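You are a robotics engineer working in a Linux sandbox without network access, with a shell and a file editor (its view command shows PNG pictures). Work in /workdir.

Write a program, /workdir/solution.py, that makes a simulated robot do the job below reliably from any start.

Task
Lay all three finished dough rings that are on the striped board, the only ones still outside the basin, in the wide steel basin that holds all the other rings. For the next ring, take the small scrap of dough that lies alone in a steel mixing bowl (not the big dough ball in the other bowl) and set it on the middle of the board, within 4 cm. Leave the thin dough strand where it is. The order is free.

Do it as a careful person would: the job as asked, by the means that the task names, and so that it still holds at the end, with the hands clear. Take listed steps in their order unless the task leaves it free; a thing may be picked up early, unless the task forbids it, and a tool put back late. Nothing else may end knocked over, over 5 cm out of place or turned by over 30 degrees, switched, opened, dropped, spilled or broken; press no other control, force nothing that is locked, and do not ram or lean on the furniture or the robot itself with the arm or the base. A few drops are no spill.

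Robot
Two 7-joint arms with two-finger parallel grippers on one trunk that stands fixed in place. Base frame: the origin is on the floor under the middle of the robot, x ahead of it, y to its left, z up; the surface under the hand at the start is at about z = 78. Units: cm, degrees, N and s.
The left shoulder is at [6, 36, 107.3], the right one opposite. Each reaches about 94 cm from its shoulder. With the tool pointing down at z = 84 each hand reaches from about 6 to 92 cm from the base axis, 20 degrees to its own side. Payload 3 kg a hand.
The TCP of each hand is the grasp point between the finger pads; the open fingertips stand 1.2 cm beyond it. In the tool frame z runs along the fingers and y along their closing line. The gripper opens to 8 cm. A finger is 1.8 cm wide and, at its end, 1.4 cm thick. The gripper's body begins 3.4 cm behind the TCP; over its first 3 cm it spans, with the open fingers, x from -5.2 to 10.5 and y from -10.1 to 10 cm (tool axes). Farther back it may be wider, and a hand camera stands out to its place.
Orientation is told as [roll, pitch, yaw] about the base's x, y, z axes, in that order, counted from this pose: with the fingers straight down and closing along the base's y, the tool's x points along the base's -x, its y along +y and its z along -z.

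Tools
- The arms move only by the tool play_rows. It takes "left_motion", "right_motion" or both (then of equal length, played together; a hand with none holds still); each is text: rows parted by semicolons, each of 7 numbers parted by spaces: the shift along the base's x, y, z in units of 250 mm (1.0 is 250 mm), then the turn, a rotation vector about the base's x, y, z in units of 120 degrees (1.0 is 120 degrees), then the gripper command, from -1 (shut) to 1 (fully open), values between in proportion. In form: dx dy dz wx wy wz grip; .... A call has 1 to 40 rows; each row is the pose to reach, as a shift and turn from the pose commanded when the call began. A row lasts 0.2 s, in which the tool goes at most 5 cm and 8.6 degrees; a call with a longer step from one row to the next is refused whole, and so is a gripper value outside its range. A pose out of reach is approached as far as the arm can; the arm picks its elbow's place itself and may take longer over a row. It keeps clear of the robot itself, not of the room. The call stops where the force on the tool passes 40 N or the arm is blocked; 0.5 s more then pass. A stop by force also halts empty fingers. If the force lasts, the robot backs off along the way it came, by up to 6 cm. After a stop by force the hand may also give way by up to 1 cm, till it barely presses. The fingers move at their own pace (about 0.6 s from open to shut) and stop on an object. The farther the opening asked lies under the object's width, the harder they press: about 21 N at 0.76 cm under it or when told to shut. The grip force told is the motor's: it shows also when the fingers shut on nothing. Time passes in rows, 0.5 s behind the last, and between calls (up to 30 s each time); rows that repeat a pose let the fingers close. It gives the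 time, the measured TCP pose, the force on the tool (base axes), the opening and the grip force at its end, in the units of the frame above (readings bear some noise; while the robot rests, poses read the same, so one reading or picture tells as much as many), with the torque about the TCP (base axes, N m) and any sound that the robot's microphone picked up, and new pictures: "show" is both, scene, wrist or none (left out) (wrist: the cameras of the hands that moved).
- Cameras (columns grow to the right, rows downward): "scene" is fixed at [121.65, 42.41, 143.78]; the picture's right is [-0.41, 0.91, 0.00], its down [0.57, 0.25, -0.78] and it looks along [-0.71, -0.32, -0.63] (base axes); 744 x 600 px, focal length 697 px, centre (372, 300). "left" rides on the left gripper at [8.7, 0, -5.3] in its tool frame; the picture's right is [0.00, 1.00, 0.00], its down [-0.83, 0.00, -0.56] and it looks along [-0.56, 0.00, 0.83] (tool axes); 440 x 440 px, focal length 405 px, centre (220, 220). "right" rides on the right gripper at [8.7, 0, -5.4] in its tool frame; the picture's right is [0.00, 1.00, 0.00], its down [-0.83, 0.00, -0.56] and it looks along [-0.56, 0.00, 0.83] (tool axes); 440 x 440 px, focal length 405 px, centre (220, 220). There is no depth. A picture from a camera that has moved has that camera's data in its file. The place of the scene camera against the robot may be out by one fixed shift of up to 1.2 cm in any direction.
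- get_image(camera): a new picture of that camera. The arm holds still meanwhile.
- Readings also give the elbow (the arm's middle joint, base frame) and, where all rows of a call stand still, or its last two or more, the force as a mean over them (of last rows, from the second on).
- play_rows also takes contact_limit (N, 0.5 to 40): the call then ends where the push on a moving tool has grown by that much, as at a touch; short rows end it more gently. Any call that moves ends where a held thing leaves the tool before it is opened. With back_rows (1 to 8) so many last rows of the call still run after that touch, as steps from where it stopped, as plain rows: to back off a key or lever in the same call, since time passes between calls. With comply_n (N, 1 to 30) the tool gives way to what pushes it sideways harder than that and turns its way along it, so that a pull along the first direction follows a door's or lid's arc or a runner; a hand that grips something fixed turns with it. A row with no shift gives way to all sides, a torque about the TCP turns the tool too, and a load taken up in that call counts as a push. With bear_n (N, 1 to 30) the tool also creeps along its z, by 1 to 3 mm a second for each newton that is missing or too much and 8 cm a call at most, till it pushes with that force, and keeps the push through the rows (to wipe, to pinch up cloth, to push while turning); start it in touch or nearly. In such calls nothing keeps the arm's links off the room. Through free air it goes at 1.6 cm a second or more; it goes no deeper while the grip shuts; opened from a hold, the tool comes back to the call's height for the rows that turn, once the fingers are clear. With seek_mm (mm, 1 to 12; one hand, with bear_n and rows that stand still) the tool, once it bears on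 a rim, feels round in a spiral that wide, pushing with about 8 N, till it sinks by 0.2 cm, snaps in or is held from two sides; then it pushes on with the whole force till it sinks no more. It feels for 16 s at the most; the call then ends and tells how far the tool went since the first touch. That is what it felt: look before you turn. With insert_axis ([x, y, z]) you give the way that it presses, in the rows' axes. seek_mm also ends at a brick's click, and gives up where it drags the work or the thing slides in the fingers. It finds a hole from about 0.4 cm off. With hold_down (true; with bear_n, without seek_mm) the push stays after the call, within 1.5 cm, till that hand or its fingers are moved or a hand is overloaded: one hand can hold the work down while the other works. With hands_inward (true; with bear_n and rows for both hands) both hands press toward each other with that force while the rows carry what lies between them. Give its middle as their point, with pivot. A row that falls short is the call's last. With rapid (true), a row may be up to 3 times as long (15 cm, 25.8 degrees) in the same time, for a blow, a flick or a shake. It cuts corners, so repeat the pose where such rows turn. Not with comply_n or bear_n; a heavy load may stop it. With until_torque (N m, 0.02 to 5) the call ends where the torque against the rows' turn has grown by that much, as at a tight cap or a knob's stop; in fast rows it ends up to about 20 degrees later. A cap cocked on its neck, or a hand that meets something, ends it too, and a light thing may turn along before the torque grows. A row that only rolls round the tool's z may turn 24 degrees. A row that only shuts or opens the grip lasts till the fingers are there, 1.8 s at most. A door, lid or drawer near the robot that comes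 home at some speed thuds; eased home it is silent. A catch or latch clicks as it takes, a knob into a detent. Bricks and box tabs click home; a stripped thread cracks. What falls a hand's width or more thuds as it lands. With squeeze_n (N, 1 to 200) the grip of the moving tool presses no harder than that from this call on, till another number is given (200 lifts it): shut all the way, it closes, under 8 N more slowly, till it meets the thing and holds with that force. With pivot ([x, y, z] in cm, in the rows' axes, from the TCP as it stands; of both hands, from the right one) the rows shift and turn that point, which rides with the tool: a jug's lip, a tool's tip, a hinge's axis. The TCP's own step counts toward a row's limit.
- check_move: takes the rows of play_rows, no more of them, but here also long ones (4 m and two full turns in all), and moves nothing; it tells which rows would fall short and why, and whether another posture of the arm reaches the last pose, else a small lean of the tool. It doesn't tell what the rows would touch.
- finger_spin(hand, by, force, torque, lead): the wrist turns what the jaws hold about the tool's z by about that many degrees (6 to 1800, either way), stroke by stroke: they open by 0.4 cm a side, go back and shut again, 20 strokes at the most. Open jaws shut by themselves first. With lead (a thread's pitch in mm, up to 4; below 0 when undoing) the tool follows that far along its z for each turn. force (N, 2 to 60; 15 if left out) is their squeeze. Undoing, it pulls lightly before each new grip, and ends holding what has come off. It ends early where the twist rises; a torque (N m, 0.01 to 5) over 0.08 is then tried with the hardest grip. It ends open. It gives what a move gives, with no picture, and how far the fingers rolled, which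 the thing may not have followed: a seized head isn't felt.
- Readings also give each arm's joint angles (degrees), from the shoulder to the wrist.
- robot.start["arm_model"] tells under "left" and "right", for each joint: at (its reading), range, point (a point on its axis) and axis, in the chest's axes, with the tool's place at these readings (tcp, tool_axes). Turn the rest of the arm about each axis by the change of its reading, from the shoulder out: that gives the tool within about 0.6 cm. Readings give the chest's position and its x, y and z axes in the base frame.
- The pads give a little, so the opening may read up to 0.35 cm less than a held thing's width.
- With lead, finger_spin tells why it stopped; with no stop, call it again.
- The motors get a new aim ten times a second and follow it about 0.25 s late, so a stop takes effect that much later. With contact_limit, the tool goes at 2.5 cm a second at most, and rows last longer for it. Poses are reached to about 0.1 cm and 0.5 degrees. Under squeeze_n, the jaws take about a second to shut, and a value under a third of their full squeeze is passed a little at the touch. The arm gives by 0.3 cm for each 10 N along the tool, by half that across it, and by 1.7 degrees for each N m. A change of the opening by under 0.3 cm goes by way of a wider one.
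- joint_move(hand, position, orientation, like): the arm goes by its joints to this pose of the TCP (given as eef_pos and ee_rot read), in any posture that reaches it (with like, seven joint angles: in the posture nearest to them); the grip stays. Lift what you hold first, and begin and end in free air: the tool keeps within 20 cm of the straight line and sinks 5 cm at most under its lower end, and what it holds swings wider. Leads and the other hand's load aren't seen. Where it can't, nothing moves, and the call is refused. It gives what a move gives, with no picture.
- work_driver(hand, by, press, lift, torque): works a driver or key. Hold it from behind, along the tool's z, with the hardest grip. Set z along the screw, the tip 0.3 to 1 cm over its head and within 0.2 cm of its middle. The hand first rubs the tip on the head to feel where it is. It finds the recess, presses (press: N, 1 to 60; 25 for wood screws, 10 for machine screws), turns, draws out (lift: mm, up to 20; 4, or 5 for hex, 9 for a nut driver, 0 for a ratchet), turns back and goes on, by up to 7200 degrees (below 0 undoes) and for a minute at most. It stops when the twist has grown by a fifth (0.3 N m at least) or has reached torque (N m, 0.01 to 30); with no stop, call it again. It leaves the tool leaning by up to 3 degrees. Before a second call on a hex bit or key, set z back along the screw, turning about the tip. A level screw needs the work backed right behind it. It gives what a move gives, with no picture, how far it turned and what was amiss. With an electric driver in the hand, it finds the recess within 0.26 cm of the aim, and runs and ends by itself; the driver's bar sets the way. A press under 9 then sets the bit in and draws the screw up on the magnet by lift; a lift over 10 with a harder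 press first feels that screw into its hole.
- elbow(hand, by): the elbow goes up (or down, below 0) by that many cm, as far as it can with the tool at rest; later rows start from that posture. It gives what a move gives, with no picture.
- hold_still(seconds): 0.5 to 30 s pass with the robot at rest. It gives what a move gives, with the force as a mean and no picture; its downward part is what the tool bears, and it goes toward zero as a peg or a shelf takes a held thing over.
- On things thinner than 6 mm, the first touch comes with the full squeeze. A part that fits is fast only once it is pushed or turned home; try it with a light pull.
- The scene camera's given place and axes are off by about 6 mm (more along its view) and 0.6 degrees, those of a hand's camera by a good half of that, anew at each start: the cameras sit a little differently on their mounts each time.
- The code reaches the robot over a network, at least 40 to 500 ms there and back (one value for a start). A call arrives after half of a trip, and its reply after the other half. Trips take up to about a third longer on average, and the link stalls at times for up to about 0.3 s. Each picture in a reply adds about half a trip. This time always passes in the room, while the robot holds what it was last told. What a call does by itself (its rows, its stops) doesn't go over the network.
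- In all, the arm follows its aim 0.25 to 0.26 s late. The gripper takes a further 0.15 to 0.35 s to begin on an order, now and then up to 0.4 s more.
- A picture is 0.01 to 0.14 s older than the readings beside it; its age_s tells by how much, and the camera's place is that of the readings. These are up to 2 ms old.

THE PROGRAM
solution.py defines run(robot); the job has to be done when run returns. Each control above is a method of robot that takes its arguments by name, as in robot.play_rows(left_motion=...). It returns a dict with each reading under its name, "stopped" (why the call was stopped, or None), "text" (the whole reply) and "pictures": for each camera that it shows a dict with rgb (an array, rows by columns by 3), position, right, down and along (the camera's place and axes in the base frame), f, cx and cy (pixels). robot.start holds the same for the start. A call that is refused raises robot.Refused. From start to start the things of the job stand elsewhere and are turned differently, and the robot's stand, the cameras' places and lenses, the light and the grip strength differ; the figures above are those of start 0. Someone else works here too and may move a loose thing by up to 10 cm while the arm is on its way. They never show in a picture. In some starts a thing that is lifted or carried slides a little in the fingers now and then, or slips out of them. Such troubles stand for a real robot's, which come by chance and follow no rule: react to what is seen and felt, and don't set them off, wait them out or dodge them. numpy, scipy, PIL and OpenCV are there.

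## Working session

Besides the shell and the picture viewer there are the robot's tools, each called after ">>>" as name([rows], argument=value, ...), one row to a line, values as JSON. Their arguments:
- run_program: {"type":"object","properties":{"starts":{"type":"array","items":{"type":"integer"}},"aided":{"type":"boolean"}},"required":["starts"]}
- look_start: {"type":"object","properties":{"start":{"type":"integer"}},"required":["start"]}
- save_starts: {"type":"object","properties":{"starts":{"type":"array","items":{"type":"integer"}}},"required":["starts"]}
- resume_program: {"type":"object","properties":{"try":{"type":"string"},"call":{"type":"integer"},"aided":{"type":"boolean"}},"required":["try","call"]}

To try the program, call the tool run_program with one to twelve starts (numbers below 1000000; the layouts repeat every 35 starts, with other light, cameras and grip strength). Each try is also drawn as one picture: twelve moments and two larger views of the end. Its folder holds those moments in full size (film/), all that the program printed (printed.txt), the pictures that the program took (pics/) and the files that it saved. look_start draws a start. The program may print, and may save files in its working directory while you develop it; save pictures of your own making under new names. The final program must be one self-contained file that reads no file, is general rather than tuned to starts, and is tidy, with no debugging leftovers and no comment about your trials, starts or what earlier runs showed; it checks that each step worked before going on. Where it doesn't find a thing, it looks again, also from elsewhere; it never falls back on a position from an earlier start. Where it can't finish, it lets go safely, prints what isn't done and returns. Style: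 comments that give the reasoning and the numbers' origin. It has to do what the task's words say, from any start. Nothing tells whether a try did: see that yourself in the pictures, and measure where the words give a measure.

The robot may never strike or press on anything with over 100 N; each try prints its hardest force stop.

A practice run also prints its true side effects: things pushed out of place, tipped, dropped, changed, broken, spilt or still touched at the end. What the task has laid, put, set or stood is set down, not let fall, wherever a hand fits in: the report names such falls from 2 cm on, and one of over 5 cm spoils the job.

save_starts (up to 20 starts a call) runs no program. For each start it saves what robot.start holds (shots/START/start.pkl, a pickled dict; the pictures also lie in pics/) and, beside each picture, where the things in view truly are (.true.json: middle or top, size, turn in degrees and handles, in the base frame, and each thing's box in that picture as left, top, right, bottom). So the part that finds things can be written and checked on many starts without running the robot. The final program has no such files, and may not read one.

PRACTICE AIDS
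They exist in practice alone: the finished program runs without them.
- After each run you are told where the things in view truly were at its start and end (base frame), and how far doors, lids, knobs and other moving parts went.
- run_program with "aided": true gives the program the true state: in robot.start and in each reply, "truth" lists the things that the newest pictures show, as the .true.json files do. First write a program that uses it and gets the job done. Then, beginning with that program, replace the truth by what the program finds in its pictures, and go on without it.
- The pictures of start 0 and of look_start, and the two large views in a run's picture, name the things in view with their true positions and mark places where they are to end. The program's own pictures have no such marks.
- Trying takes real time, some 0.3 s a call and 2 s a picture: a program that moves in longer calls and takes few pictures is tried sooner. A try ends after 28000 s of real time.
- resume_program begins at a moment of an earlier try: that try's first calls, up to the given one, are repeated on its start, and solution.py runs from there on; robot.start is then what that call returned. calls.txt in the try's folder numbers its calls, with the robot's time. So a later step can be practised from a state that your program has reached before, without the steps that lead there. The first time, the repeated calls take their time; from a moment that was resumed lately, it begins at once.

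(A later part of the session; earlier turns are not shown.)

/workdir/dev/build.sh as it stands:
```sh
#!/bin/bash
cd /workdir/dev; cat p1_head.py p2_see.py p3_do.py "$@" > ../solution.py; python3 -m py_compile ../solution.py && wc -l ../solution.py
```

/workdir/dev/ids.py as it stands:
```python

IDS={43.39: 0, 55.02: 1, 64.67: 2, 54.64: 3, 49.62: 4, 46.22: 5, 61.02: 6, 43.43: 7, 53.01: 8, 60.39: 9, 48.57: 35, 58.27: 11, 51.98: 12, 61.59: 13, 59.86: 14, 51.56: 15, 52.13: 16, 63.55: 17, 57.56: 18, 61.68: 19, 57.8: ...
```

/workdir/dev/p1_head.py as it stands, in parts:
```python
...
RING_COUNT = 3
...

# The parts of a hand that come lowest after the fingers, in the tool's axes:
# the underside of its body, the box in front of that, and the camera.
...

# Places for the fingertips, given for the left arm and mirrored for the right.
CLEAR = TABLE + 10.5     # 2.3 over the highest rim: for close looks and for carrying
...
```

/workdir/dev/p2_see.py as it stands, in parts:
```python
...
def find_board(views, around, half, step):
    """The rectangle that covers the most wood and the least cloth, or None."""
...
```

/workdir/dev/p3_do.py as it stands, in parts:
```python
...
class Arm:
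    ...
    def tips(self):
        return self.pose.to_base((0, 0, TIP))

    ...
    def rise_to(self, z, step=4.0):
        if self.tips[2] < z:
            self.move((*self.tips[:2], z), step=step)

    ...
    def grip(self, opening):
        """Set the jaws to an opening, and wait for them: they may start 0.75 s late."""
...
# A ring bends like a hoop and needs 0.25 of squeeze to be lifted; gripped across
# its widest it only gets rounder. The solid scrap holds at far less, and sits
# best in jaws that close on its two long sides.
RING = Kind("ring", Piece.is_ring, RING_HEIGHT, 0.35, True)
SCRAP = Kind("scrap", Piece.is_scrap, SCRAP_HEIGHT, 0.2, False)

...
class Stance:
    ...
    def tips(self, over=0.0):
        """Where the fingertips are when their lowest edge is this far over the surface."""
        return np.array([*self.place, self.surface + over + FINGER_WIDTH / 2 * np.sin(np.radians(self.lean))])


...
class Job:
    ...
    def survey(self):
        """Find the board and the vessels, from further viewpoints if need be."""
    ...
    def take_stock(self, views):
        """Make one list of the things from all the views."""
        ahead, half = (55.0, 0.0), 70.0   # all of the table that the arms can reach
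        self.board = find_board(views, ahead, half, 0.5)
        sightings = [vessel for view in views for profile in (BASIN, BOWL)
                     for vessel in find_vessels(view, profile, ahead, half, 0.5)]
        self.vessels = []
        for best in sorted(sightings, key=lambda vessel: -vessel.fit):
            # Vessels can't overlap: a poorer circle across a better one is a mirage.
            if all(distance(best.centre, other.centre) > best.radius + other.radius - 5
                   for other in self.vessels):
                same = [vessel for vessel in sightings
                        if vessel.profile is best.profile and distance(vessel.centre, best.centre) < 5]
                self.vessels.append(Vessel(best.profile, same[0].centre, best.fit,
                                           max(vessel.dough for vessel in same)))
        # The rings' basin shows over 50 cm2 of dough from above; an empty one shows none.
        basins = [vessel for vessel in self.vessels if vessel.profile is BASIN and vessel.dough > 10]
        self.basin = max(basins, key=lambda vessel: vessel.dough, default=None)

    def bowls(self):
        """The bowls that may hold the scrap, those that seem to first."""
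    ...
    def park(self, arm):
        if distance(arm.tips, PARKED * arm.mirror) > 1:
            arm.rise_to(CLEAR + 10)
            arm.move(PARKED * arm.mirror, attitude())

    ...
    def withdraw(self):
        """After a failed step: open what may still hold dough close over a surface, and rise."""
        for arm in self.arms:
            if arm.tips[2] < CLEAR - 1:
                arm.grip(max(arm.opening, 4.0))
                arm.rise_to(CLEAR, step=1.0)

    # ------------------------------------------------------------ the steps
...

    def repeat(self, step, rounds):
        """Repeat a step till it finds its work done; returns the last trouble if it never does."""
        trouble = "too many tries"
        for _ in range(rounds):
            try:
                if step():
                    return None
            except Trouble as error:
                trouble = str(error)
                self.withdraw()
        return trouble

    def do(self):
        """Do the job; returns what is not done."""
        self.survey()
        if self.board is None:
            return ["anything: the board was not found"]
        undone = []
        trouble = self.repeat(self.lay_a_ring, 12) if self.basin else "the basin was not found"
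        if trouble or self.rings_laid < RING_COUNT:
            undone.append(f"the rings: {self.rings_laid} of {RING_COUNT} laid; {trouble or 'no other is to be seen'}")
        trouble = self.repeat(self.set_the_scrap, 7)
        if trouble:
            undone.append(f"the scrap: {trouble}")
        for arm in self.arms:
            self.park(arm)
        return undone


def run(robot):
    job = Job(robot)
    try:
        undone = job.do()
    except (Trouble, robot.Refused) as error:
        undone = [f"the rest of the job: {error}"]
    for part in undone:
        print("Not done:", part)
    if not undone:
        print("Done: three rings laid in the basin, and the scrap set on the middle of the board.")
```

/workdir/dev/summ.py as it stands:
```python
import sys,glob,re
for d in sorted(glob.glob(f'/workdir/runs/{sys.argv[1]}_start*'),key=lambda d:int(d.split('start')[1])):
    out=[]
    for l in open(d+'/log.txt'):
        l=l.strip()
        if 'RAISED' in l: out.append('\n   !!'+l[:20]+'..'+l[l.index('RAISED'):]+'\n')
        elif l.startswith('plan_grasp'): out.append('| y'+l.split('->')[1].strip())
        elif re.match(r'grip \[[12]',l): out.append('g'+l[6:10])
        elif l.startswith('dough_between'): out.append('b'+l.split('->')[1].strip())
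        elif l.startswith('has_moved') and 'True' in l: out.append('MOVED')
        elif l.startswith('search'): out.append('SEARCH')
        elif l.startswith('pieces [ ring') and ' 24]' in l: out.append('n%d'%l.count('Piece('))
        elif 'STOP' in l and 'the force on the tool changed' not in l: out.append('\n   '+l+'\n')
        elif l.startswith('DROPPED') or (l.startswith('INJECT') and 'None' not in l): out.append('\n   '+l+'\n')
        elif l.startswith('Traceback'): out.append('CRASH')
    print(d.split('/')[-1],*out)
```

>>> run_program(starts=[1,2,3,4], aided=true)

```text
start 1: the program ran to its end; ended at 73 s after 46 calls; force stops 0; side effects: none; picture: runs/013_start1/film.png
truly, at the start (base frame, cm): dough scrap middle [71.2, 28.1, 79.2]; striped board top [44.0, 23.0, 79.6], turned 90.0 degrees; dough ring middle [42.0, 14.0, 79.8]; basin top [68.7, -12.5, 78.4], turned 90.0 degrees; dough ring middle [49.0, 17.0, 79.8]; dough ring middle [38.0, 19.0, 79.8]; steel mixing bowl middle [71.0, 28.0, 82.1], turned 90.0 degrees; steel mixing bowl middle [56.0, 52.5, 82.1], turned 90.0 degrees; dough strand middle [38.9, 32.0, 79.8]; striped board middle [44.0, 22.7, 78.8], turned 90.0 degrees; dough ball middle [56.5, 52.0, 80.5]; wide steel basin middle [68.7, -12.5, 82.0], turned 90.0 degrees; dough ring middle [66.7, -21.4, 78.6]; dough ring middle [66.1, -23.8, 78.6]; hanging ring middle [44.3, 6.5, 78.5], turned to -0.4 degrees (shut -1.0, open 100.0); dough ring middle [66.6, -26.3, 78.6]
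truly, at the end (base frame, cm): dough scrap middle [43.4, 22.5, 80.4]; striped board top [44.0, 23.0, 79.6], turned 90.0 degrees; dough ring middle [42.0, 14.0, 79.8]; basin top [68.7, -12.5, 78.4], turned 90.0 degrees; dough ring middle [49.0, 17.0, 79.8]; dough ring middle [38.0, 19.0, 79.8]
truly, parts that move: hanging ring turns from -1 (shut) to 100 (open) degrees: -0.4 at the start, -0.4 to -0.2 on the way, -0.4 at the end
Not done: the rings: 0 of 3 laid; no other is to be seen

start 2: the program ran to its end; ended at 82 s after 52 calls; force stops 0; side effects: none; picture: runs/013_start2/film.png
truly, at the start (base frame, cm): dough scrap middle [71.2, 18.1, 79.2]; striped board top [44.0, 13.0, 79.6], turned 90.0 degrees; dough ring middle [42.0, 4.0, 79.8]; basin top [68.7, -22.5, 78.4], turned 90.0 degrees; dough ring middle [49.0, 7.0, 79.8]; dough ring middle [38.0, 9.0, 79.8]; steel mixing bowl middle [71.0, 18.0, 82.1], turned 90.0 degrees; steel mixing bowl middle [56.0, 42.5, 82.1], turned 90.0 degrees; hanging ring middle [44.3, -3.5, 78.5], turned to -0.4 degrees (shut -1.0, open 100.0); wide steel basin middle [68.7, -22.5, 82.0], turned 90.0 degrees; dough ball middle [56.5, 42.0, 80.5]; striped board middle [44.0, 12.7, 78.8], turned 90.0 degrees; dough ring middle [67.7, -8.6, 78.6]; dough ring middle [68.8, -10.9, 78.6]; dough ring middle [66.7, -31.4, 78.6]; dough strand middle [38.9, 22.0, 79.8]
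truly, at the end (base frame, cm): dough scrap middle [43.5, 12.7, 80.4]; striped board top [44.0, 13.0, 79.6], turned 90.0 degrees; dough ring middle [42.0, 4.0, 79.8]; basin top [68.7, -22.5, 78.4], turned 90.0 degrees; dough ring middle [49.0, 7.0, 79.8]; dough ring middle [38.0, 9.0, 79.8]; wide steel basin middle [52.5, -59.8, 82.0], turned 90.0 degrees
truly, parts that move: hanging ring turns from -1 (shut) to 100 (open) degrees: -0.4 at the start, -0.4 to -0.2 on the way, -0.4 at the end
Not done: the rings: 0 of 3 laid; no other is to be seen

start 3: the program ran to its end; ended at 77 s after 46 calls; force stops 0; side effects: none; picture: runs/013_start3/film.png
truly, at the start (base frame, cm): dough scrap middle [71.2, 23.1, 79.2]; striped board top [44.0, 18.0, 79.6], turned 90.0 degrees; dough ring middle [42.0, 9.0, 79.8]; basin top [68.7, -17.5, 78.4], turned 90.0 degrees; dough ring middle [49.0, 12.0, 79.8]; dough ring middle [38.0, 14.0, 79.8]; steel mixing bowl middle [71.0, 23.0, 82.1], turned 90.0 degrees; striped board middle [44.0, 17.7, 78.8], turned 90.0 degrees; dough strand middle [38.9, 27.0, 79.8]; steel mixing bowl middle [56.0, 47.5, 82.1], turned 90.0 degrees; wide steel basin middle [68.7, -17.5, 82.0], turned 90.0 degrees; dough ball middle [56.5, 47.0, 80.5]; dough ring middle [68.8, -5.9, 78.6]; dough ring middle [73.9, -7.4, 78.6]; dough ring middle [71.7, -6.0, 78.6]; dough ring middle [76.0, -8.8, 78.6]
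truly, at the end (base frame, cm): dough scrap middle [43.2, 17.9, 80.5]; striped board top [44.0, 18.0, 79.6], turned 90.0 degrees; dough ring middle [42.0, 9.0, 79.8]; basin top [68.7, -17.5, 78.4], turned 90.0 degrees; dough ring middle [49.0, 12.0, 79.8]; dough ring middle [38.0, 14.0, 79.8]
truly, parts that move: hanging ring turns from -1 (shut) to 100 (open) degrees: -0.4 at the start, -0.4 to -0.2 on the way, -0.4 at the end
Not done: the rings: 0 of 3 laid; no other is to be seen

start 4: the program ran to its end; ended at 81 s after 49 calls; force stops 0; side effects: none; picture: runs/013_start4/film.png
truly, at the start (base frame, cm): dough scrap middle [71.2, 33.1, 79.2]; striped board top [44.0, 28.0, 79.6], turned 90.0 degrees; dough ring middle [42.0, 19.0, 79.8]; basin top [68.7, -7.5, 78.4], turned 90.0 degrees; dough ring middle [49.0, 22.0, 79.8]; dough ring middle [38.0, 24.0, 79.8]; dough strand middle [38.9, 37.0, 79.8]; striped board middle [44.0, 27.7, 78.8], turned 90.0 degrees; steel mixing bowl middle [71.0, 33.0, 82.1], turned 90.0 degrees; steel mixing bowl middle [56.0, 57.5, 82.1], turned 90.0 degrees; dough ball middle [56.5, 57.0, 80.5]; hanging ring middle [44.3, 11.5, 78.5], turned to -0.4 degrees (shut -1.0, open 100.0); wide steel basin middle [68.7, -7.5, 82.0], turned 90.0 degrees; dough ring middle [66.7, -16.4, 78.6]; dough ring middle [66.1, -18.8, 78.6]; dough ring middle [67.7, 6.4, 78.6]
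truly, at the end (base frame, cm): dough scrap middle [43.4, 27.7, 80.5]; striped board top [44.0, 28.0, 79.6], turned 90.0 degrees; dough ring middle [42.0, 19.0, 79.8]; basin top [68.7, -7.5, 78.4], turned 90.0 degrees; dough ring middle [49.0, 22.0, 79.8]; dough ring middle [38.0, 24.0, 79.8]
truly, parts that move: hanging ring turns from -1 (shut) to 100 (open) degrees: -0.4 at the start, -0.4 to -0.4 on the way, -0.4 at the end
Not done: the rings: 0 of 3 laid; no other is to be seen
```

```bash
cd /workdir; python3 dev/summ.py 013; grep -h -B1 "grip \[[0-2]" runs/013_start*/log.txt | cut -c1-140 | grep " t "; cat > dev/last.py <<'E'
import sys,glob,cv2,numpy as np
ims=[]
for d in sorted(glob.glob(f'/workdir/runs/{sys.argv[1]}_start*')):
    fs=sorted(f for f in glob.glob(d+'/pics/*.png') if 'scene' not in f)[-6:-1]
    row=[]
    for f in fs:
        im=cv2.imread(f)[190:440,95:345]; im=cv2.resize(im,(280,280),interpolation=cv2.INTER_CUBIC); cv2.putText(im,d[-2:]+f[-12:-4],(3,14),0,.5,(0,0,255),1); row.append(im)
    ims.append(np.hstack(row))
cv2.imwrite('/workdir/dev/t.png',np.vstack(ims))
E
python3 dev/last.py 013
```

```text
013_start1 | ySt([71.33 28.02] y-70 l0) g2.21 b0.98 b0.98
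013_start2 | ySt([71.33 18.06] y-70 l0) g2.07 b0.99 b0.94
013_start3 | ySt([71.32 23.2 ] y-70 l0) g1.76 b0.98 b1.00
013_start4 | ySt([71.36 33.06] y-70 l0) 
   28 l t 44.3 rows 3 at [71.47, 32.9, 79.72] [0.1, -0.1, -69.8] F [0.5, 0.1, 0.6] op 1.29 2.7 STOP stopped in row 2 (left hand): the held thing left the tool; the commanded pose is now the
 g1.38 b1.00 b1.00 g2.98
27 l t 41.0 rows 3 at [71.3, 27.79, 79.74] [0.1, -0.2, -70.0] F [-0.3, 0.1, 0.0] op 2.2 0.1 
31 l t 47.3 rows 3 at [71.45, 17.91, 79.77] [-0.1, 0.1, -70.1] F [0.1, 0.1, -0.5] op 2.07 0.3 
28 l t 44.9 rows 3 at [71.43, 22.97, 79.65] [-0.2, -0.1, -70.2] F [-0.7, 0.5, -0.5] op 1.77 0.4 
29 l t 45.6 rows 3 at [71.47, 32.9, 79.73] [0.1, -0.1, -69.8] F [-0.7, 0.2, 0.1] op 1.42 0.8 
42 l t 67.8 rows 3 at [43.77, 27.77, 80.94] [0.1, -0.1, -0.1] F [0.6, -1.2, 0.2] op 3.01 0.0 
```

View /workdir/dev/t.png

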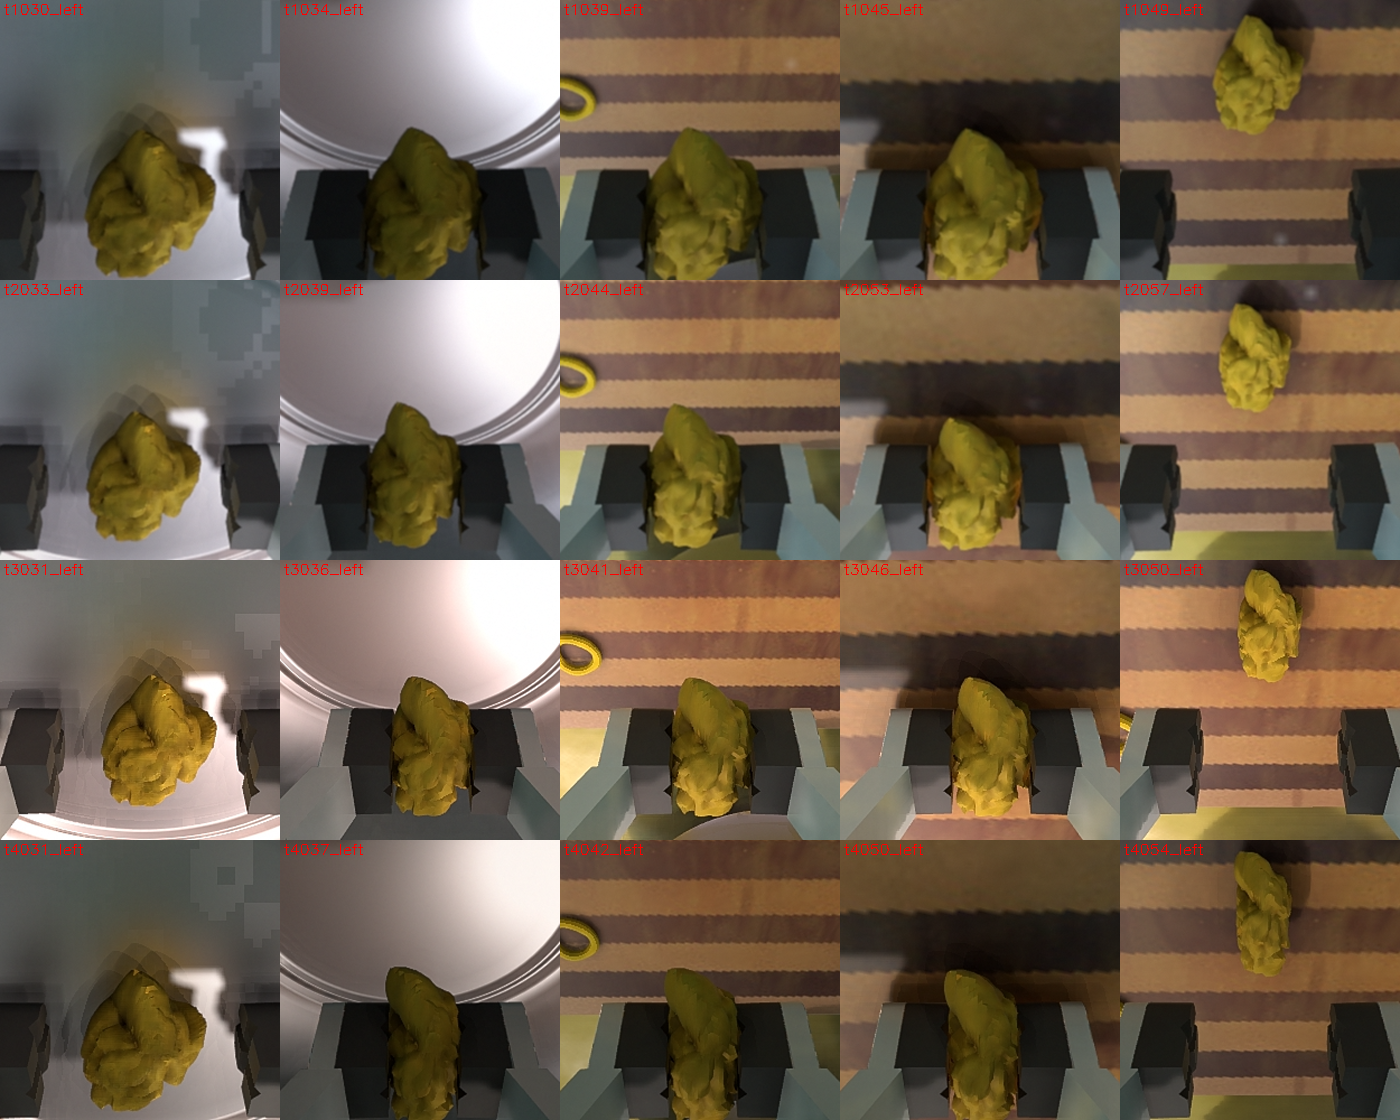

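```bash
cd /workdir/dev; python3 - <<'E'
s=open('p3_do.py').read()
def rep(a,b):
    global s
    assert s.count(a)==1,(s.count(a),a)
    s=s.replace(a,b)
rep('''# its widest it only gets rounder. The solid scrap holds at far less, and sits
# best in jaws that close on its two long sides.''','''# its widest it only gets rounder. The solid scrap is narrowed by about a tenth,
# and doesn't turn in jaws that close on its two long sides.''')
rep('SCRAP_HEIGHT, 0.2, False)','SCRAP_HEIGHT, 0.3, False)')
rep('''        self.board = find_board(views, ahead, half, 0.5)
''','''        self.board = find_board(views, ahead, half, 0.5) or self.board
''')
rep('''key=lambda vessel: vessel.dough, default=None)

    def bowls''','''key=lambda vessel: vessel.dough, default=self.basin)

    def bowls''')
rep('''        """After a failed step: open what may still hold dough close over a surface, and rise."""
        for arm in self.arms:
            if arm.tips[2] < CLEAR - 1:
                arm.grip(max(arm.opening, 4.0))
                arm.rise_to(CLEAR, step=1.0)
''','''        """After a failed step: open a hand that is still down among the things, and raise it."""
        for arm in self.arms:
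            if arm.tips[2] < CLEAR - 1:
                arm.grip(max(arm.opening, 4.0))
                arm.rise_to(CLEAR, step=1.0)

    def clear_hands(self):
        self.withdraw()
        for arm in self.arms:
            self.park(arm)
''')
a=s.index('    def repeat(self, step, rounds):')
s=s[:a]+'''    def repeat(self, step, rounds):
        """Repeat a step till it finds its work done; returns the last trouble if it never does."""
        self.tried, troubles = [], []
        for _ in range(rounds):
            try:
                if step():
                    return None
            except Trouble as error:
                troubles.append(str(error))
                self.withdraw()
                # Trouble that keeps coming may be due to a thing that was moved unseen.
                if len(troubles) % 3 == 0:
                    self.clear_hands()
                    self.survey()
        return troubles[-1] if troubles else "it was not seen to be finished"

    def do(self):
        """Do the job; returns what is not done."""
        self.survey()
        if self.board is None:
            return ["the rings and the scrap: the board was not found"]
        undone = []
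        # Each piece has a round and a few to spare; a last round finds the work done.
        trouble = self.repeat(self.lay_a_ring, 13) if self.basin else "the basin was not found"
        if trouble or self.rings_laid < RING_COUNT:
            undone.append(f"the rings: {self.rings_laid} of {RING_COUNT} were set down in the basin; "
                          + (trouble or "no other is to be seen outside it"))
        trouble = self.repeat(self.set_the_scrap, 8)
        if trouble:
            undone.append(f"the scrap: {trouble}")
        return undone


def run(robot):
    job = Job(robot)
    try:
        undone = job.do()
    except (Trouble, robot.Refused) as error:
        undone = [f"the rest of the job: {error}"]
    try:
        job.clear_hands()
    except (Trouble, robot.Refused) as error:
        undone.append(f"clearing the hands: {error}")
    for part in undone:
        print("Not done:", part)
    if not undone:
        print("Done: three rings laid in the basin, and the scrap set on the middle of the board.")
'''
open('p3_do.py','w').write(s)
E
cat > plans.py <<'E'
PLANS={2:{'norings':1,('scrap',1):('drop',.8)},
 3:{'norings':1,('scrap',1):('drop',.25)},
 5:{'norings':1,('scrap',1):('drop',.57)},
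 6:{'norings':1,('scrap',1):('put',0,(0,3.5),2.5)},
 7:{'norings':1,('scrap',1):('put',0,(3.5,-2),2.5)},
 8:{'norings':1,('scrap',1):('drop',.7),('scrap',2):('drop',.3)}}
E
./build.sh wrap.py ids.py plans.py inject.py
```

```text
1025 ../solution.py
```

>>> run_program(starts=[2,3,5,6,7,8], aided=true)

```text
start 2: the program ran to its end; ended at 134 s after 82 calls; force stops 0; side effects: none; picture: runs/014_start2/film.png
truly, at the start (base frame, cm): dough scrap middle [71.2, 18.1, 79.2]; striped board top [44.0, 13.0, 79.6], turned 90.0 degrees; dough ring middle [42.0, 4.0, 79.8]; basin top [68.7, -22.5, 78.4], turned 90.0 degrees; dough ring middle [49.0, 7.0, 79.8]; dough ring middle [38.0, 9.0, 79.8]; steel mixing bowl middle [71.0, 18.0, 82.1], turned 90.0 degrees; steel mixing bowl middle [56.0, 42.5, 82.1], turned 90.0 degrees; hanging ring middle [44.3, -3.5, 78.5], turned to -0.4 degrees (shut -1.0, open 100.0); wide steel basin middle [68.7, -22.5, 82.0], turned 90.0 degrees; dough ball middle [56.5, 42.0, 80.5]; striped board middle [44.0, 12.7, 78.8], turned 90.0 degrees; dough ring middle [67.7, -8.6, 78.6]; dough ring middle [68.8, -10.9, 78.6]; dough ring middle [66.7, -31.4, 78.6]; dough strand middle [38.9, 22.0, 79.8]
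truly, at the end (base frame, cm): dough scrap middle [43.9, 12.8, 80.4]; striped board top [44.0, 13.0, 79.6], turned 90.0 degrees; dough ring middle [42.0, 4.0, 79.8]; basin top [68.7, -22.5, 78.4], turned 90.0 degrees; dough ring middle [49.0, 7.0, 79.8]; dough ring middle [38.0, 9.0, 79.8]; wide steel basin middle [52.5, -59.8, 82.0], turned 90.0 degrees
truly, parts that move: hanging ring turns from -1 (shut) to 100 (open) degrees: -0.4 at the start, -0.4 to -0.2 on the way, -0.4 at the end
Not done: the rings: 0 of 3 were set down in the basin; no other is to be seen outside it

start 3: the program ran to its end; ended at 135 s after 83 calls; force stops 0; side effects: none; picture: runs/014_start3/film.png
truly, at the start (base frame, cm): dough scrap middle [71.2, 23.1, 79.2]; striped board top [44.0, 18.0, 79.6], turned 90.0 degrees; dough ring middle [42.0, 9.0, 79.8]; basin top [68.7, -17.5, 78.4], turned 90.0 degrees; dough ring middle [49.0, 12.0, 79.8]; dough ring middle [38.0, 14.0, 79.8]; steel mixing bowl middle [71.0, 23.0, 82.1], turned 90.0 degrees; striped board middle [44.0, 17.7, 78.8], turned 90.0 degrees; dough strand middle [38.9, 27.0, 79.8]; steel mixing bowl middle [56.0, 47.5, 82.1], turned 90.0 degrees; wide steel basin middle [68.7, -17.5, 82.0], turned 90.0 degrees; dough ball middle [56.5, 47.0, 80.5]; dough ring middle [68.8, -5.9, 78.6]; dough ring middle [73.9, -7.4, 78.6]; dough ring middle [71.7, -6.0, 78.6]; dough ring middle [76.0, -8.8, 78.6]
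truly, at the end (base frame, cm): dough scrap middle [43.4, 18.2, 80.4]; striped board top [44.0, 18.0, 79.6], turned 90.0 degrees; dough ring middle [42.0, 9.0, 79.8]; basin top [68.7, -17.5, 78.4], turned 90.0 degrees; dough ring middle [49.0, 12.0, 79.8]; dough ring middle [38.0, 14.0, 79.8]
truly, parts that move: hanging ring turns from -1 (shut) to 100 (open) degrees: -0.4 at the start, -0.4 to -0.2 on the way, -0.4 at the end
Not done: the rings: 0 of 3 were set down in the basin; no other is to be seen outside it

start 5: the program ran to its end; ended at 394 s after 198 calls; force stops 0; side effects: none; picture: runs/014_start5/film.png
truly, at the start (base frame, cm): dough scrap middle [71.2, 28.1, 79.2]; striped board top [44.0, 23.0, 79.6], turned 90.0 degrees; dough ring middle [42.0, 14.0, 79.8]; basin top [68.7, -12.5, 78.4], turned 90.0 degrees; dough ring middle [49.0, 17.0, 79.8]; dough ring middle [38.0, 19.0, 79.8]; dough strand middle [38.9, 32.0, 79.8]; striped board middle [44.0, 22.7, 78.8], turned 90.0 degrees; wide steel basin middle [68.7, -12.5, 82.0], turned 90.0 degrees; steel mixing bowl middle [56.0, 52.5, 82.1], turned 90.0 degrees; dough ring middle [66.7, -21.4, 78.6]; dough ring middle [66.1, -23.8, 78.6]; dough ball middle [56.5, 52.0, 80.5]; dough ring middle [66.6, -26.3, 78.6]; dough ring middle [69.4, -21.8, 78.6]; dough ring middle [68.6, -24.2, 78.6]
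truly, at the end (base frame, cm): dough scrap middle [55.6, 25.2, 78.8]; striped board top [44.0, 23.0, 79.6], turned 90.0 degrees; dough ring middle [42.0, 14.0, 79.8]; basin top [68.7, -12.5, 78.4], turned 90.0 degrees; dough ring middle [49.0, 17.0, 79.8]; dough ring middle [38.0, 19.0, 79.8]
truly, parts that move: hanging ring turns from -1 (shut) to 100 (open) degrees: -0.4 at the start, -0.4 to -0.4 on the way, -0.4 at the end
Not done: the rings: 0 of 3 were set down in the basin; no other is to be seen outside it
Not done: the scrap: the fingertips did not find the surface at its height

start 6: the program ran to its end; ended at 131 s after 77 calls; force stops 0; side effects: none; picture: runs/014_start6/film.png
truly, at the start (base frame, cm): dough scrap middle [71.2, 18.1, 79.2]; striped board top [44.0, 13.0, 79.6], turned 90.0 degrees; dough ring middle [42.0, 4.0, 79.8]; basin top [68.7, -22.5, 78.4], turned 90.0 degrees; dough ring middle [49.0, 7.0, 79.8]; dough ring middle [38.0, 9.0, 79.8]; steel mixing bowl middle [71.0, 18.0, 82.1], turned 90.0 degrees; wide steel basin middle [68.7, -22.5, 82.0], turned 90.0 degrees; dough ring middle [66.7, -31.4, 78.6]; dough ring middle [66.1, -33.8, 78.6]; dough ring middle [69.4, -31.8, 78.6]; dough ring middle [68.6, -34.2, 78.6]; dough ring middle [66.6, -36.3, 78.6]; dough ring middle [71.8, -30.7, 78.6]; dough ring middle [71.0, -33.8, 78.6]; dough ring middle [69.5, -36.4, 78.6]
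truly, at the end (base frame, cm): dough scrap middle [43.5, 12.6, 80.4]; striped board top [44.0, 13.0, 79.6], turned 90.0 degrees; dough ring middle [42.0, 4.0, 79.8]; basin top [68.7, -22.5, 78.4], turned 90.0 degrees; dough ring middle [49.0, 7.0, 79.8]; dough ring middle [38.0, 9.0, 79.8]; wide steel basin middle [52.5, -59.8, 82.0], turned 90.0 degrees
truly, parts that move: hanging ring turns from -1 (shut) to 100 (open) degrees: -0.4 at the start, -0.4 to -0.4 on the way, -0.4 at the end
Not done: the rings: 0 of 3 were set down in the basin; no other is to be seen outside it

start 7: the program ran to its end; ended at 130 s after 78 calls; force stops 0; side effects: none; picture: runs/014_start7/film.png
truly, at the start (base frame, cm): dough scrap middle [71.2, 23.1, 79.2]; striped board top [44.0, 18.0, 79.6], turned 90.0 degrees; dough ring middle [42.0, 9.0, 79.8]; basin top [68.7, -17.5, 78.4], turned 90.0 degrees; dough ring middle [49.0, 12.0, 79.8]; dough ring middle [38.0, 14.0, 79.8]; dough strand middle [38.9, 27.0, 79.8]; wide steel basin middle [68.7, -17.5, 82.0], turned 90.0 degrees; striped board middle [44.0, 17.7, 78.8], turned 90.0 degrees; dough ring middle [68.8, -5.9, 78.6]; dough ring middle [67.7, -3.5, 78.6]; dough ring middle [70.1, -4.0, 78.6]; dough ring middle [71.7, -6.0, 78.6]; dough ring middle [66.7, -26.4, 78.6]; dough ring middle [73.9, -7.4, 78.6]; dough ring middle [72.6, -3.9, 78.6]
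truly, at the end (base frame, cm): dough scrap middle [43.7, 17.8, 80.4]; striped board top [44.0, 18.0, 79.6], turned 90.0 degrees; dough ring middle [42.0, 9.0, 79.8]; basin top [68.7, -17.5, 78.4], turned 90.0 degrees; dough ring middle [49.0, 12.0, 79.8]; dough ring middle [38.0, 14.0, 79.8]
truly, parts that move: hanging ring turns from -1 (shut) to 100 (open) degrees: -0.4 at the start, -0.4 to -0.4 on the way, -0.4 at the end
Not done: the rings: 0 of 3 were set down in the basin; no other is to be seen outside it

start 8: the program ran to its end; ended at 243 s after 135 calls; force stops 0; side effects: none; picture: runs/014_start8/film.png
truly, at the start (base frame, cm): dough scrap middle [71.2, 33.1, 79.2]; striped board top [44.0, 28.0, 79.6], turned 90.0 degrees; dough ring middle [42.0, 19.0, 79.8]; basin top [68.7, -7.5, 78.4], turned 90.0 degrees; dough ring middle [49.0, 22.0, 79.8]; dough ring middle [38.0, 24.0, 79.8]; hanging ring middle [44.3, 11.5, 78.5], turned to -0.4 degrees (shut -1.0, open 100.0); steel mixing bowl middle [56.0, 57.5, 82.1], turned 90.0 degrees; dough ball middle [56.5, 57.0, 80.5]; dough strand middle [38.9, 37.0, 79.8]; steel mixing bowl middle [71.0, 33.0, 82.1], turned 90.0 degrees; striped board middle [44.0, 27.7, 78.8], turned 90.0 degrees; wide steel basin middle [68.7, -7.5, 82.0], turned 90.0 degrees; dough ring middle [67.7, 6.4, 78.6]; dough ring middle [66.7, -16.4, 78.6]; dough ring middle [68.8, 4.1, 78.6]
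truly, at the end (base frame, cm): dough scrap middle [43.6, 27.8, 80.5]; striped board top [44.0, 28.0, 79.6], turned 90.0 degrees; dough ring middle [42.0, 19.0, 79.8]; basin top [68.7, -7.5, 78.4], turned 90.0 degrees; dough ring middle [49.0, 22.0, 79.8]; dough ring middle [38.0, 24.0, 79.8]
truly, parts that move: hanging ring turns from -1 (shut) to 100 (open) degrees: -0.4 at the start, -0.4 to -0.2 on the way, -0.4 at the end
Not done: the rings: 0 of 3 were set down in the basin; no other is to be seen outside it
```

```bash
cd /workdir; python3 dev/summ.py 014 | cut -c1-230; ls runs/014_start5/film | tr '\n' ' '; grep -E "STOP|plan_grasp" runs/014_start5/log.txt | cut -c1-120 | tail -24
```

```text
014_start2 
   INJECT scrap 1 ('drop', 0.8)
 | ySt([71.34 18.08] y-80 l0) g2.20 b0.99 g2.20 
   DROPPED at [49.26 13.87] [('dough scrap', [49.1, 14.2, 80.4]), ('dough ring', [49.0, 7.0, 79.8])]
 b0.00 
   !!let_go [left St([43...RAISED Trouble('the scrap slipped out on the way')
 | ySt([49.12 14.17] y-40 l0) g2.39 b0.92 b0.94
014_start3 
   INJECT scrap 1 ('drop', 0.25)
 | ySt([71.31 23.17] y-70 l0) g2.29 b0.97 g2.29 
   DROPPED at [64.4  21.69] [('dough scrap', [70.4, 23.1, 79.2])]
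 b0.00 
   !!let_go [left St([43...RAISED Trouble('the scrap slipped out on the way')
 | ySt([70.48 23.2 ] y-20 l0) g2.10 b0.98 b0.95
014_start5 
   INJECT scrap 1 ('drop', 0.57)
 | ySt([71.36 28.07] y-70 l0) g2.25 b0.98 g2.25 
   DROPPED at [55.6  24.95] [('dough scrap', [55.6, 25.2, 78.8])]
 b0.00 
   !!let_go [left St([43...RAISED Trouble('the scrap slipped out on the way')
 SEARCH | ySt([55.62 25.12] y-170 l0) 
   !!pick [left Piece([55..RAISED Trouble('the scrap is not where it was seen')
 SEARCH | ySt([55.66 25.13] y-140 l30) 
   !!pick [left Piece([55..RAISED Trouble('the left hand met something on its way')
 SEARCH | ySt([55.58 25.11] y160 l30) 
   !!touch [78.45] RAISED..RAISED Trouble('the fingertips did not find the surface at its height')
 
   !!pick [left Piece([55..RAISED Trouble('the fingertips did not find the surface at its height')
 SEARCH | ySt([55.63 25.15] y-170 l0) 
   !!pick [left Piece([55..RAISED Trouble('the scrap is not where it was seen')
 SEARCH | ySt([55.65 25.12] y-170 l30) 
   !!pick [left Piece([55..RAISED Trouble('the scrap is not where it was seen')
 SEARCH | ySt([55.63 25.12] y10 l0) 
   !!pick [left Piece([55..RAISED Trouble('the left hand met something on its way')
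 SEARCH | ySt([55.62 25.12] y-140 l30) 
   !!touch [78.45] RAISED..RAISED Trouble('the fingertips did not find the surface at its height')
 
   !!pick [left Piece([55..RAISED Trouble('the fingertips did not find the surface at its height')

014_start6 
   INJECT scrap 1 ('put', 0, (0, 3.5), 2.5)
 | ySt([71.28 18.12] y-40 l0) g2.51 b0.93 | ySt([71.26 21.59] y-100 l15) g2.00 b0.98 b0.91
014_start7 
   INJECT scrap 1 ('put', 0, (3.5, -2), 2.5)
 | ySt([71.36 23.12] y-80 l0) g2.21 b0.99 | ySt([74.92 20.95] y150 l30) g2.66 b0.91 b0.95
014_start8 
   INJECT scrap 1 ('drop', 0.7)
 | ySt([71.31 33.05] y-70 l0) g2.31 b0.97 g2.31 
   DROPPED at [51.86 29.33] [('dough scrap', [51.8, 29.7, 80.4]), ('dough ring', [49.0, 22.0, 79.8])]
 b0.00 
   !!let_go [left St([43...RAISED Trouble('the scrap slipped out on the way')
 
   INJECT scrap 2 ('drop', 0.3)
 | ySt([51.71 29.68] y150 l15) g2.74 b0.00 
   !!pick [left Piece([51..RAISED Trouble('the scrap did not come up with the hand')
 | ySt([51.71 29.48] y-20 l0) g2.60 b0.00 
   !!pick [left Piece([51..RAISED Trouble('the scrap did not come up with the hand')
 | ySt([51.8  29.51] y150 l30) g1.75 b0.99 b0.98
00_0s.png 01_18s.png 02_55s.png 03_75s.png 04_97s.png 05_136s.png 06_169s.png 07_222s.png 08_261s.png 09_312s.png 10_373s.png 11_394s.png   plan_grasp [left  Piece([71.36 28.07] w2.60 l3.75 a6.7 h0 c0) scrap] -> St([71.36 28.07] y-70 l0)
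23 l t 42.4 rows 23 at [71.28, 27.87, 79.63] [0.2, 0.2, -69.9] F [0.5, 0.1, -0.8] op 4.31 0.0 STOP stopped in row 18 (le
40 l t 72.3 rows 15 at [43.69, 22.69, 80.84] [-0.2, -0.1, -0.2] F [0.2, 0.8, 0.4] op 2.24 0.0 STOP stopped in row 9 (lef
  plan_grasp [left  Piece([55.62 25.12] w2.05 l3.80 a5.4 h0 c0) scrap] -> St([55.62 25.12] y-170 l0)
  plan_grasp [left  Piece([55.66 25.13] w2.00 l3.73 a5.2 h0 c0) scrap] -> St([55.66 25.13] y-140 l30)
77 l t 146.1 rows 11 at [55.11, 24.79, 86.2] [-0.1, 29.9, -140.3] F [-0.2, 0.8, 0.1] op 5.04 0.0 STOP stopped in row 7 (
  plan_grasp [left  Piece([55.58 25.11] w2.00 l3.77 a5.3 h0 c0) scrap] -> St([55.58 25.11] y160 l30)
106 l t 206.3 rows 22 at [55.11, 25.27, 81.11] [-0.2, 29.9, 159.5] F [-1.0, 0.1, -0.3] op 5.04 0.0 STOP stopped in row 6
  plan_grasp [left  Piece([55.63 25.15] w2.10 l3.81 a5.3 h0 c0) scrap] -> St([55.63 25.15] y-170 l0)
  plan_grasp [left  Piece([55.65 25.12] w2.05 l3.79 a5.3 h0 c0) scrap] -> St([55.65 25.12] y-170 l30)
  plan_grasp [left  Piece([55.63 25.12] w2.05 l3.77 a5.4 h0 c0) scrap] -> St([55.63 25.12] y10 l0)
171 l t 340.3 rows 2 at [55.63, 25.11, 81.7] [-0.1, -0.1, 9.8] F [-0.1, -0.7, 0.4] op 5.35 0.0 STOP stopped in row 2 (le
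  plan_grasp [left  Piece([55.62 25.12] w2.00 l3.77 a5.4 h0 c0) scrap] -> St([55.62 25.12] y-140 l30)
190 l t 377.3 rows 22 at [55.0, 24.8, 81.13] [0.0, 30.2, -140.0] F [0.6, -0.2, 0.5] op 5.06 0.1 STOP stopped in row 7 (l
```

```bash
cd /workdir/dev; python3 - <<'E'
s=open('p1_head.py').read()
old=s[s.index('# The parts of a hand that come lowest'):s.index('# Places for the fingertips')]
new='''# The parts of a hand that come lowest after the fingers, in the tool's axes: the
# underside of its body, the box in front of that, and the camera. The points lie
# about a rim's width apart, so that no rim passes between them.
HAND = np.array([(x, y, -3.5) for x in (-1.8, 0, 1.8) for y in np.linspace(-10.1, 10.1, 17)]
                + [(x, y, -3.5) for x in (-5.2, -4.0, -2.9) for y in (-2.3, 0, 2.3)]
                + [(x, y, -4.9) for x in np.linspace(2.8, 10.5, 8) for y in (-2.2, 0, 2.2)])

'''
open('p1_head.py','w').write(s.replace(old,new))
E
cat > plans.py <<'E'
PLANS={1:{('ring',1):('drop',.37),('ring',3):('drop',.1),('scrap',1):('drop',.57)},
 2:{('ring',1):('drop',.7),('ring',2):('piece',(3,4)),('ring',3):('piece',(-4,4)),('ring',4):('piece',(5,0)),('scrap',1):('target',(-7,6))},
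 4:{('ring',1):('target',(-6,7)),('ring',2):('piece',(3,-4)),('scrap',1):('source',(-5,-8)),('scrap',2):('target',(7,-7))},
 6:{('ring',1):('source',(6,7)),('ring',2):('put',0,(-10,13)),('ring',3):('drop',.25),('scrap',1):('source',(1.3,-1.3))}}
E
./build.sh wrap.py ids.py plans.py inject.py
```

```text
1024 ../solution.py
```

>>> run_program(starts=[1,2,4,6], aided=true)

```text
start 1: the program ran to its end; ended at 811 s after 440 calls; force stops 0; side effects: none; picture: runs/015_start1/film.png
truly, at the start (base frame, cm): dough scrap middle [71.2, 28.1, 79.2]; striped board top [44.0, 23.0, 79.6], turned 90.0 degrees; dough ring middle [42.0, 14.0, 79.8]; basin top [68.7, -12.5, 78.4], turned 90.0 degrees; dough ring middle [49.0, 17.0, 79.8]; dough ring middle [38.0, 19.0, 79.8]; steel mixing bowl middle [71.0, 28.0, 82.1], turned 90.0 degrees; steel mixing bowl middle [56.0, 52.5, 82.1], turned 90.0 degrees; dough strand middle [38.9, 32.0, 79.8]; striped board middle [44.0, 22.7, 78.8], turned 90.0 degrees; dough ball middle [56.5, 52.0, 80.5]; wide steel basin middle [68.7, -12.5, 82.0], turned 90.0 degrees; dough ring middle [66.7, -21.4, 78.6]; dough ring middle [66.1, -23.8, 78.6]; hanging ring middle [44.3, 6.5, 78.5], turned to -0.4 degrees (shut -1.0, open 100.0); dough ring middle [66.6, -26.3, 78.6]
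truly, at the end (base frame, cm): striped board top [44.0, 23.0, 79.6], turned 90.0 degrees; dough ring middle [64.6, -12.7, 78.6]; basin top [68.7, -12.5, 78.4], turned 90.0 degrees; dough ring middle [68.5, -13.0, 78.6]; dough ring middle [72.4, -12.8, 78.6]
truly, parts that move: hanging ring turns from -1 (shut) to 100 (open) degrees: -0.4 at the start, -0.4 to -0.2 on the way, -0.4 at the end
Not done: the scrap: the scrap is not to be seen

start 2: the program ran to its end; ended at 337 s after 193 calls; force stops 0; side effects: none; picture: runs/015_start2/film.png
truly, at the start (base frame, cm): dough scrap middle [71.2, 18.1, 79.2]; striped board top [44.0, 13.0, 79.6], turned 90.0 degrees; dough ring middle [42.0, 4.0, 79.8]; basin top [68.7, -22.5, 78.4], turned 90.0 degrees; dough ring middle [49.0, 7.0, 79.8]; dough ring middle [38.0, 9.0, 79.8]; steel mixing bowl middle [71.0, 18.0, 82.1], turned 90.0 degrees; steel mixing bowl middle [56.0, 42.5, 82.1], turned 90.0 degrees; hanging ring middle [44.3, -3.5, 78.5], turned to -0.4 degrees (shut -1.0, open 100.0); wide steel basin middle [68.7, -22.5, 82.0], turned 90.0 degrees; dough ball middle [56.5, 42.0, 80.5]; striped board middle [44.0, 12.7, 78.8], turned 90.0 degrees; dough ring middle [67.7, -8.6, 78.6]; dough ring middle [68.8, -10.9, 78.6]; dough ring middle [66.7, -31.4, 78.6]; dough strand middle [38.9, 22.0, 79.8]
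truly, at the end (base frame, cm): dough scrap middle [43.6, 12.6, 80.4]; striped board top [44.0, 13.0, 79.6], turned 90.0 degrees; dough ring middle [64.8, -22.6, 78.6]; basin top [68.7, -22.5, 78.4], turned 90.0 degrees; dough ring middle [63.3, -13.1, 78.6]; dough ring middle [68.8, -22.6, 78.6]; wide steel basin middle [52.5, -59.8, 82.0], turned 90.0 degrees
truly, parts that move: hanging ring turns from -1 (shut) to 100 (open) degrees: -0.4 at the start, -0.4 to -0.2 on the way, -0.4 at the end
Not done: the rings: 2 of 3 were set down in the basin; no other is to be seen outside it

start 4: the program ran to its end; ended at 311 s after 180 calls; force stops 0; side effects: none; picture: runs/015_start4/film.png
truly, at the start (base frame, cm): dough scrap middle [71.2, 33.1, 79.2]; striped board top [44.0, 28.0, 79.6], turned 90.0 degrees; dough ring middle [42.0, 19.0, 79.8]; basin top [68.7, -7.5, 78.4], turned 90.0 degrees; dough ring middle [49.0, 22.0, 79.8]; dough ring middle [38.0, 24.0, 79.8]; dough strand middle [38.9, 37.0, 79.8]; striped board middle [44.0, 27.7, 78.8], turned 90.0 degrees; steel mixing bowl middle [71.0, 33.0, 82.1], turned 90.0 degrees; steel mixing bowl middle [56.0, 57.5, 82.1], turned 90.0 degrees; dough ball middle [56.5, 57.0, 80.5]; hanging ring middle [44.3, 11.5, 78.5], turned to -0.4 degrees (shut -1.0, open 100.0); wide steel basin middle [68.7, -7.5, 82.0], turned 90.0 degrees; dough ring middle [66.7, -16.4, 78.6]; dough ring middle [66.1, -18.8, 78.6]; dough ring middle [67.7, 6.4, 78.6]
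truly, at the end (base frame, cm): dough scrap middle [43.3, 27.6, 80.4]; striped board top [44.0, 28.0, 79.6], turned 90.0 degrees; dough ring middle [64.5, -7.4, 78.6]; basin top [68.7, -7.5, 78.4], turned 90.0 degrees; dough ring middle [68.6, -7.4, 78.6]; dough ring middle [72.5, -7.4, 78.6]
truly, parts that move: hanging ring turns from -1 (shut) to 100 (open) degrees: -0.4 at the start, -0.4 to -0.2 on the way, -0.4 at the end
Done: three rings laid in the basin, and the scrap set on the middle of the board.

start 6: the program ran to its end; ended at 414 s after 244 calls; force stops 0; side effects: none; picture: runs/015_start6/film.png
truly, at the start (base frame, cm): dough scrap middle [71.2, 18.1, 79.2]; striped board top [44.0, 13.0, 79.6], turned 90.0 degrees; dough ring middle [42.0, 4.0, 79.8]; basin top [68.7, -22.5, 78.4], turned 90.0 degrees; dough ring middle [49.0, 7.0, 79.8]; dough ring middle [38.0, 9.0, 79.8]; steel mixing bowl middle [71.0, 18.0, 82.1], turned 90.0 degrees; wide steel basin middle [68.7, -22.5, 82.0], turned 90.0 degrees; dough ring middle [66.7, -31.4, 78.6]; dough ring middle [66.1, -33.8, 78.6]; dough ring middle [69.4, -31.8, 78.6]; dough ring middle [68.6, -34.2, 78.6]; dough ring middle [66.6, -36.3, 78.6]; dough ring middle [71.8, -30.7, 78.6]; dough ring middle [71.0, -33.8, 78.6]; dough ring middle [69.5, -36.4, 78.6]
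truly, at the end (base frame, cm): dough scrap middle [43.2, 12.9, 80.4]; striped board top [44.0, 13.0, 79.6], turned 90.0 degrees; dough ring middle [65.3, -22.8, 78.6]; basin top [68.7, -22.5, 78.4], turned 90.0 degrees; dough ring middle [68.7, -22.7, 78.7]; dough ring middle [72.7, -22.8, 78.6]; wide steel basin middle [52.5, -59.8, 82.0], turned 90.0 degrees
truly, parts that move: hanging ring turns from -1 (shut) to 100 (open) degrees: -0.4 at the start, -0.4 to -0.2 on the way, -0.4 at the end
Done: three rings laid in the basin, and the scrap set on the middle of the board.
```

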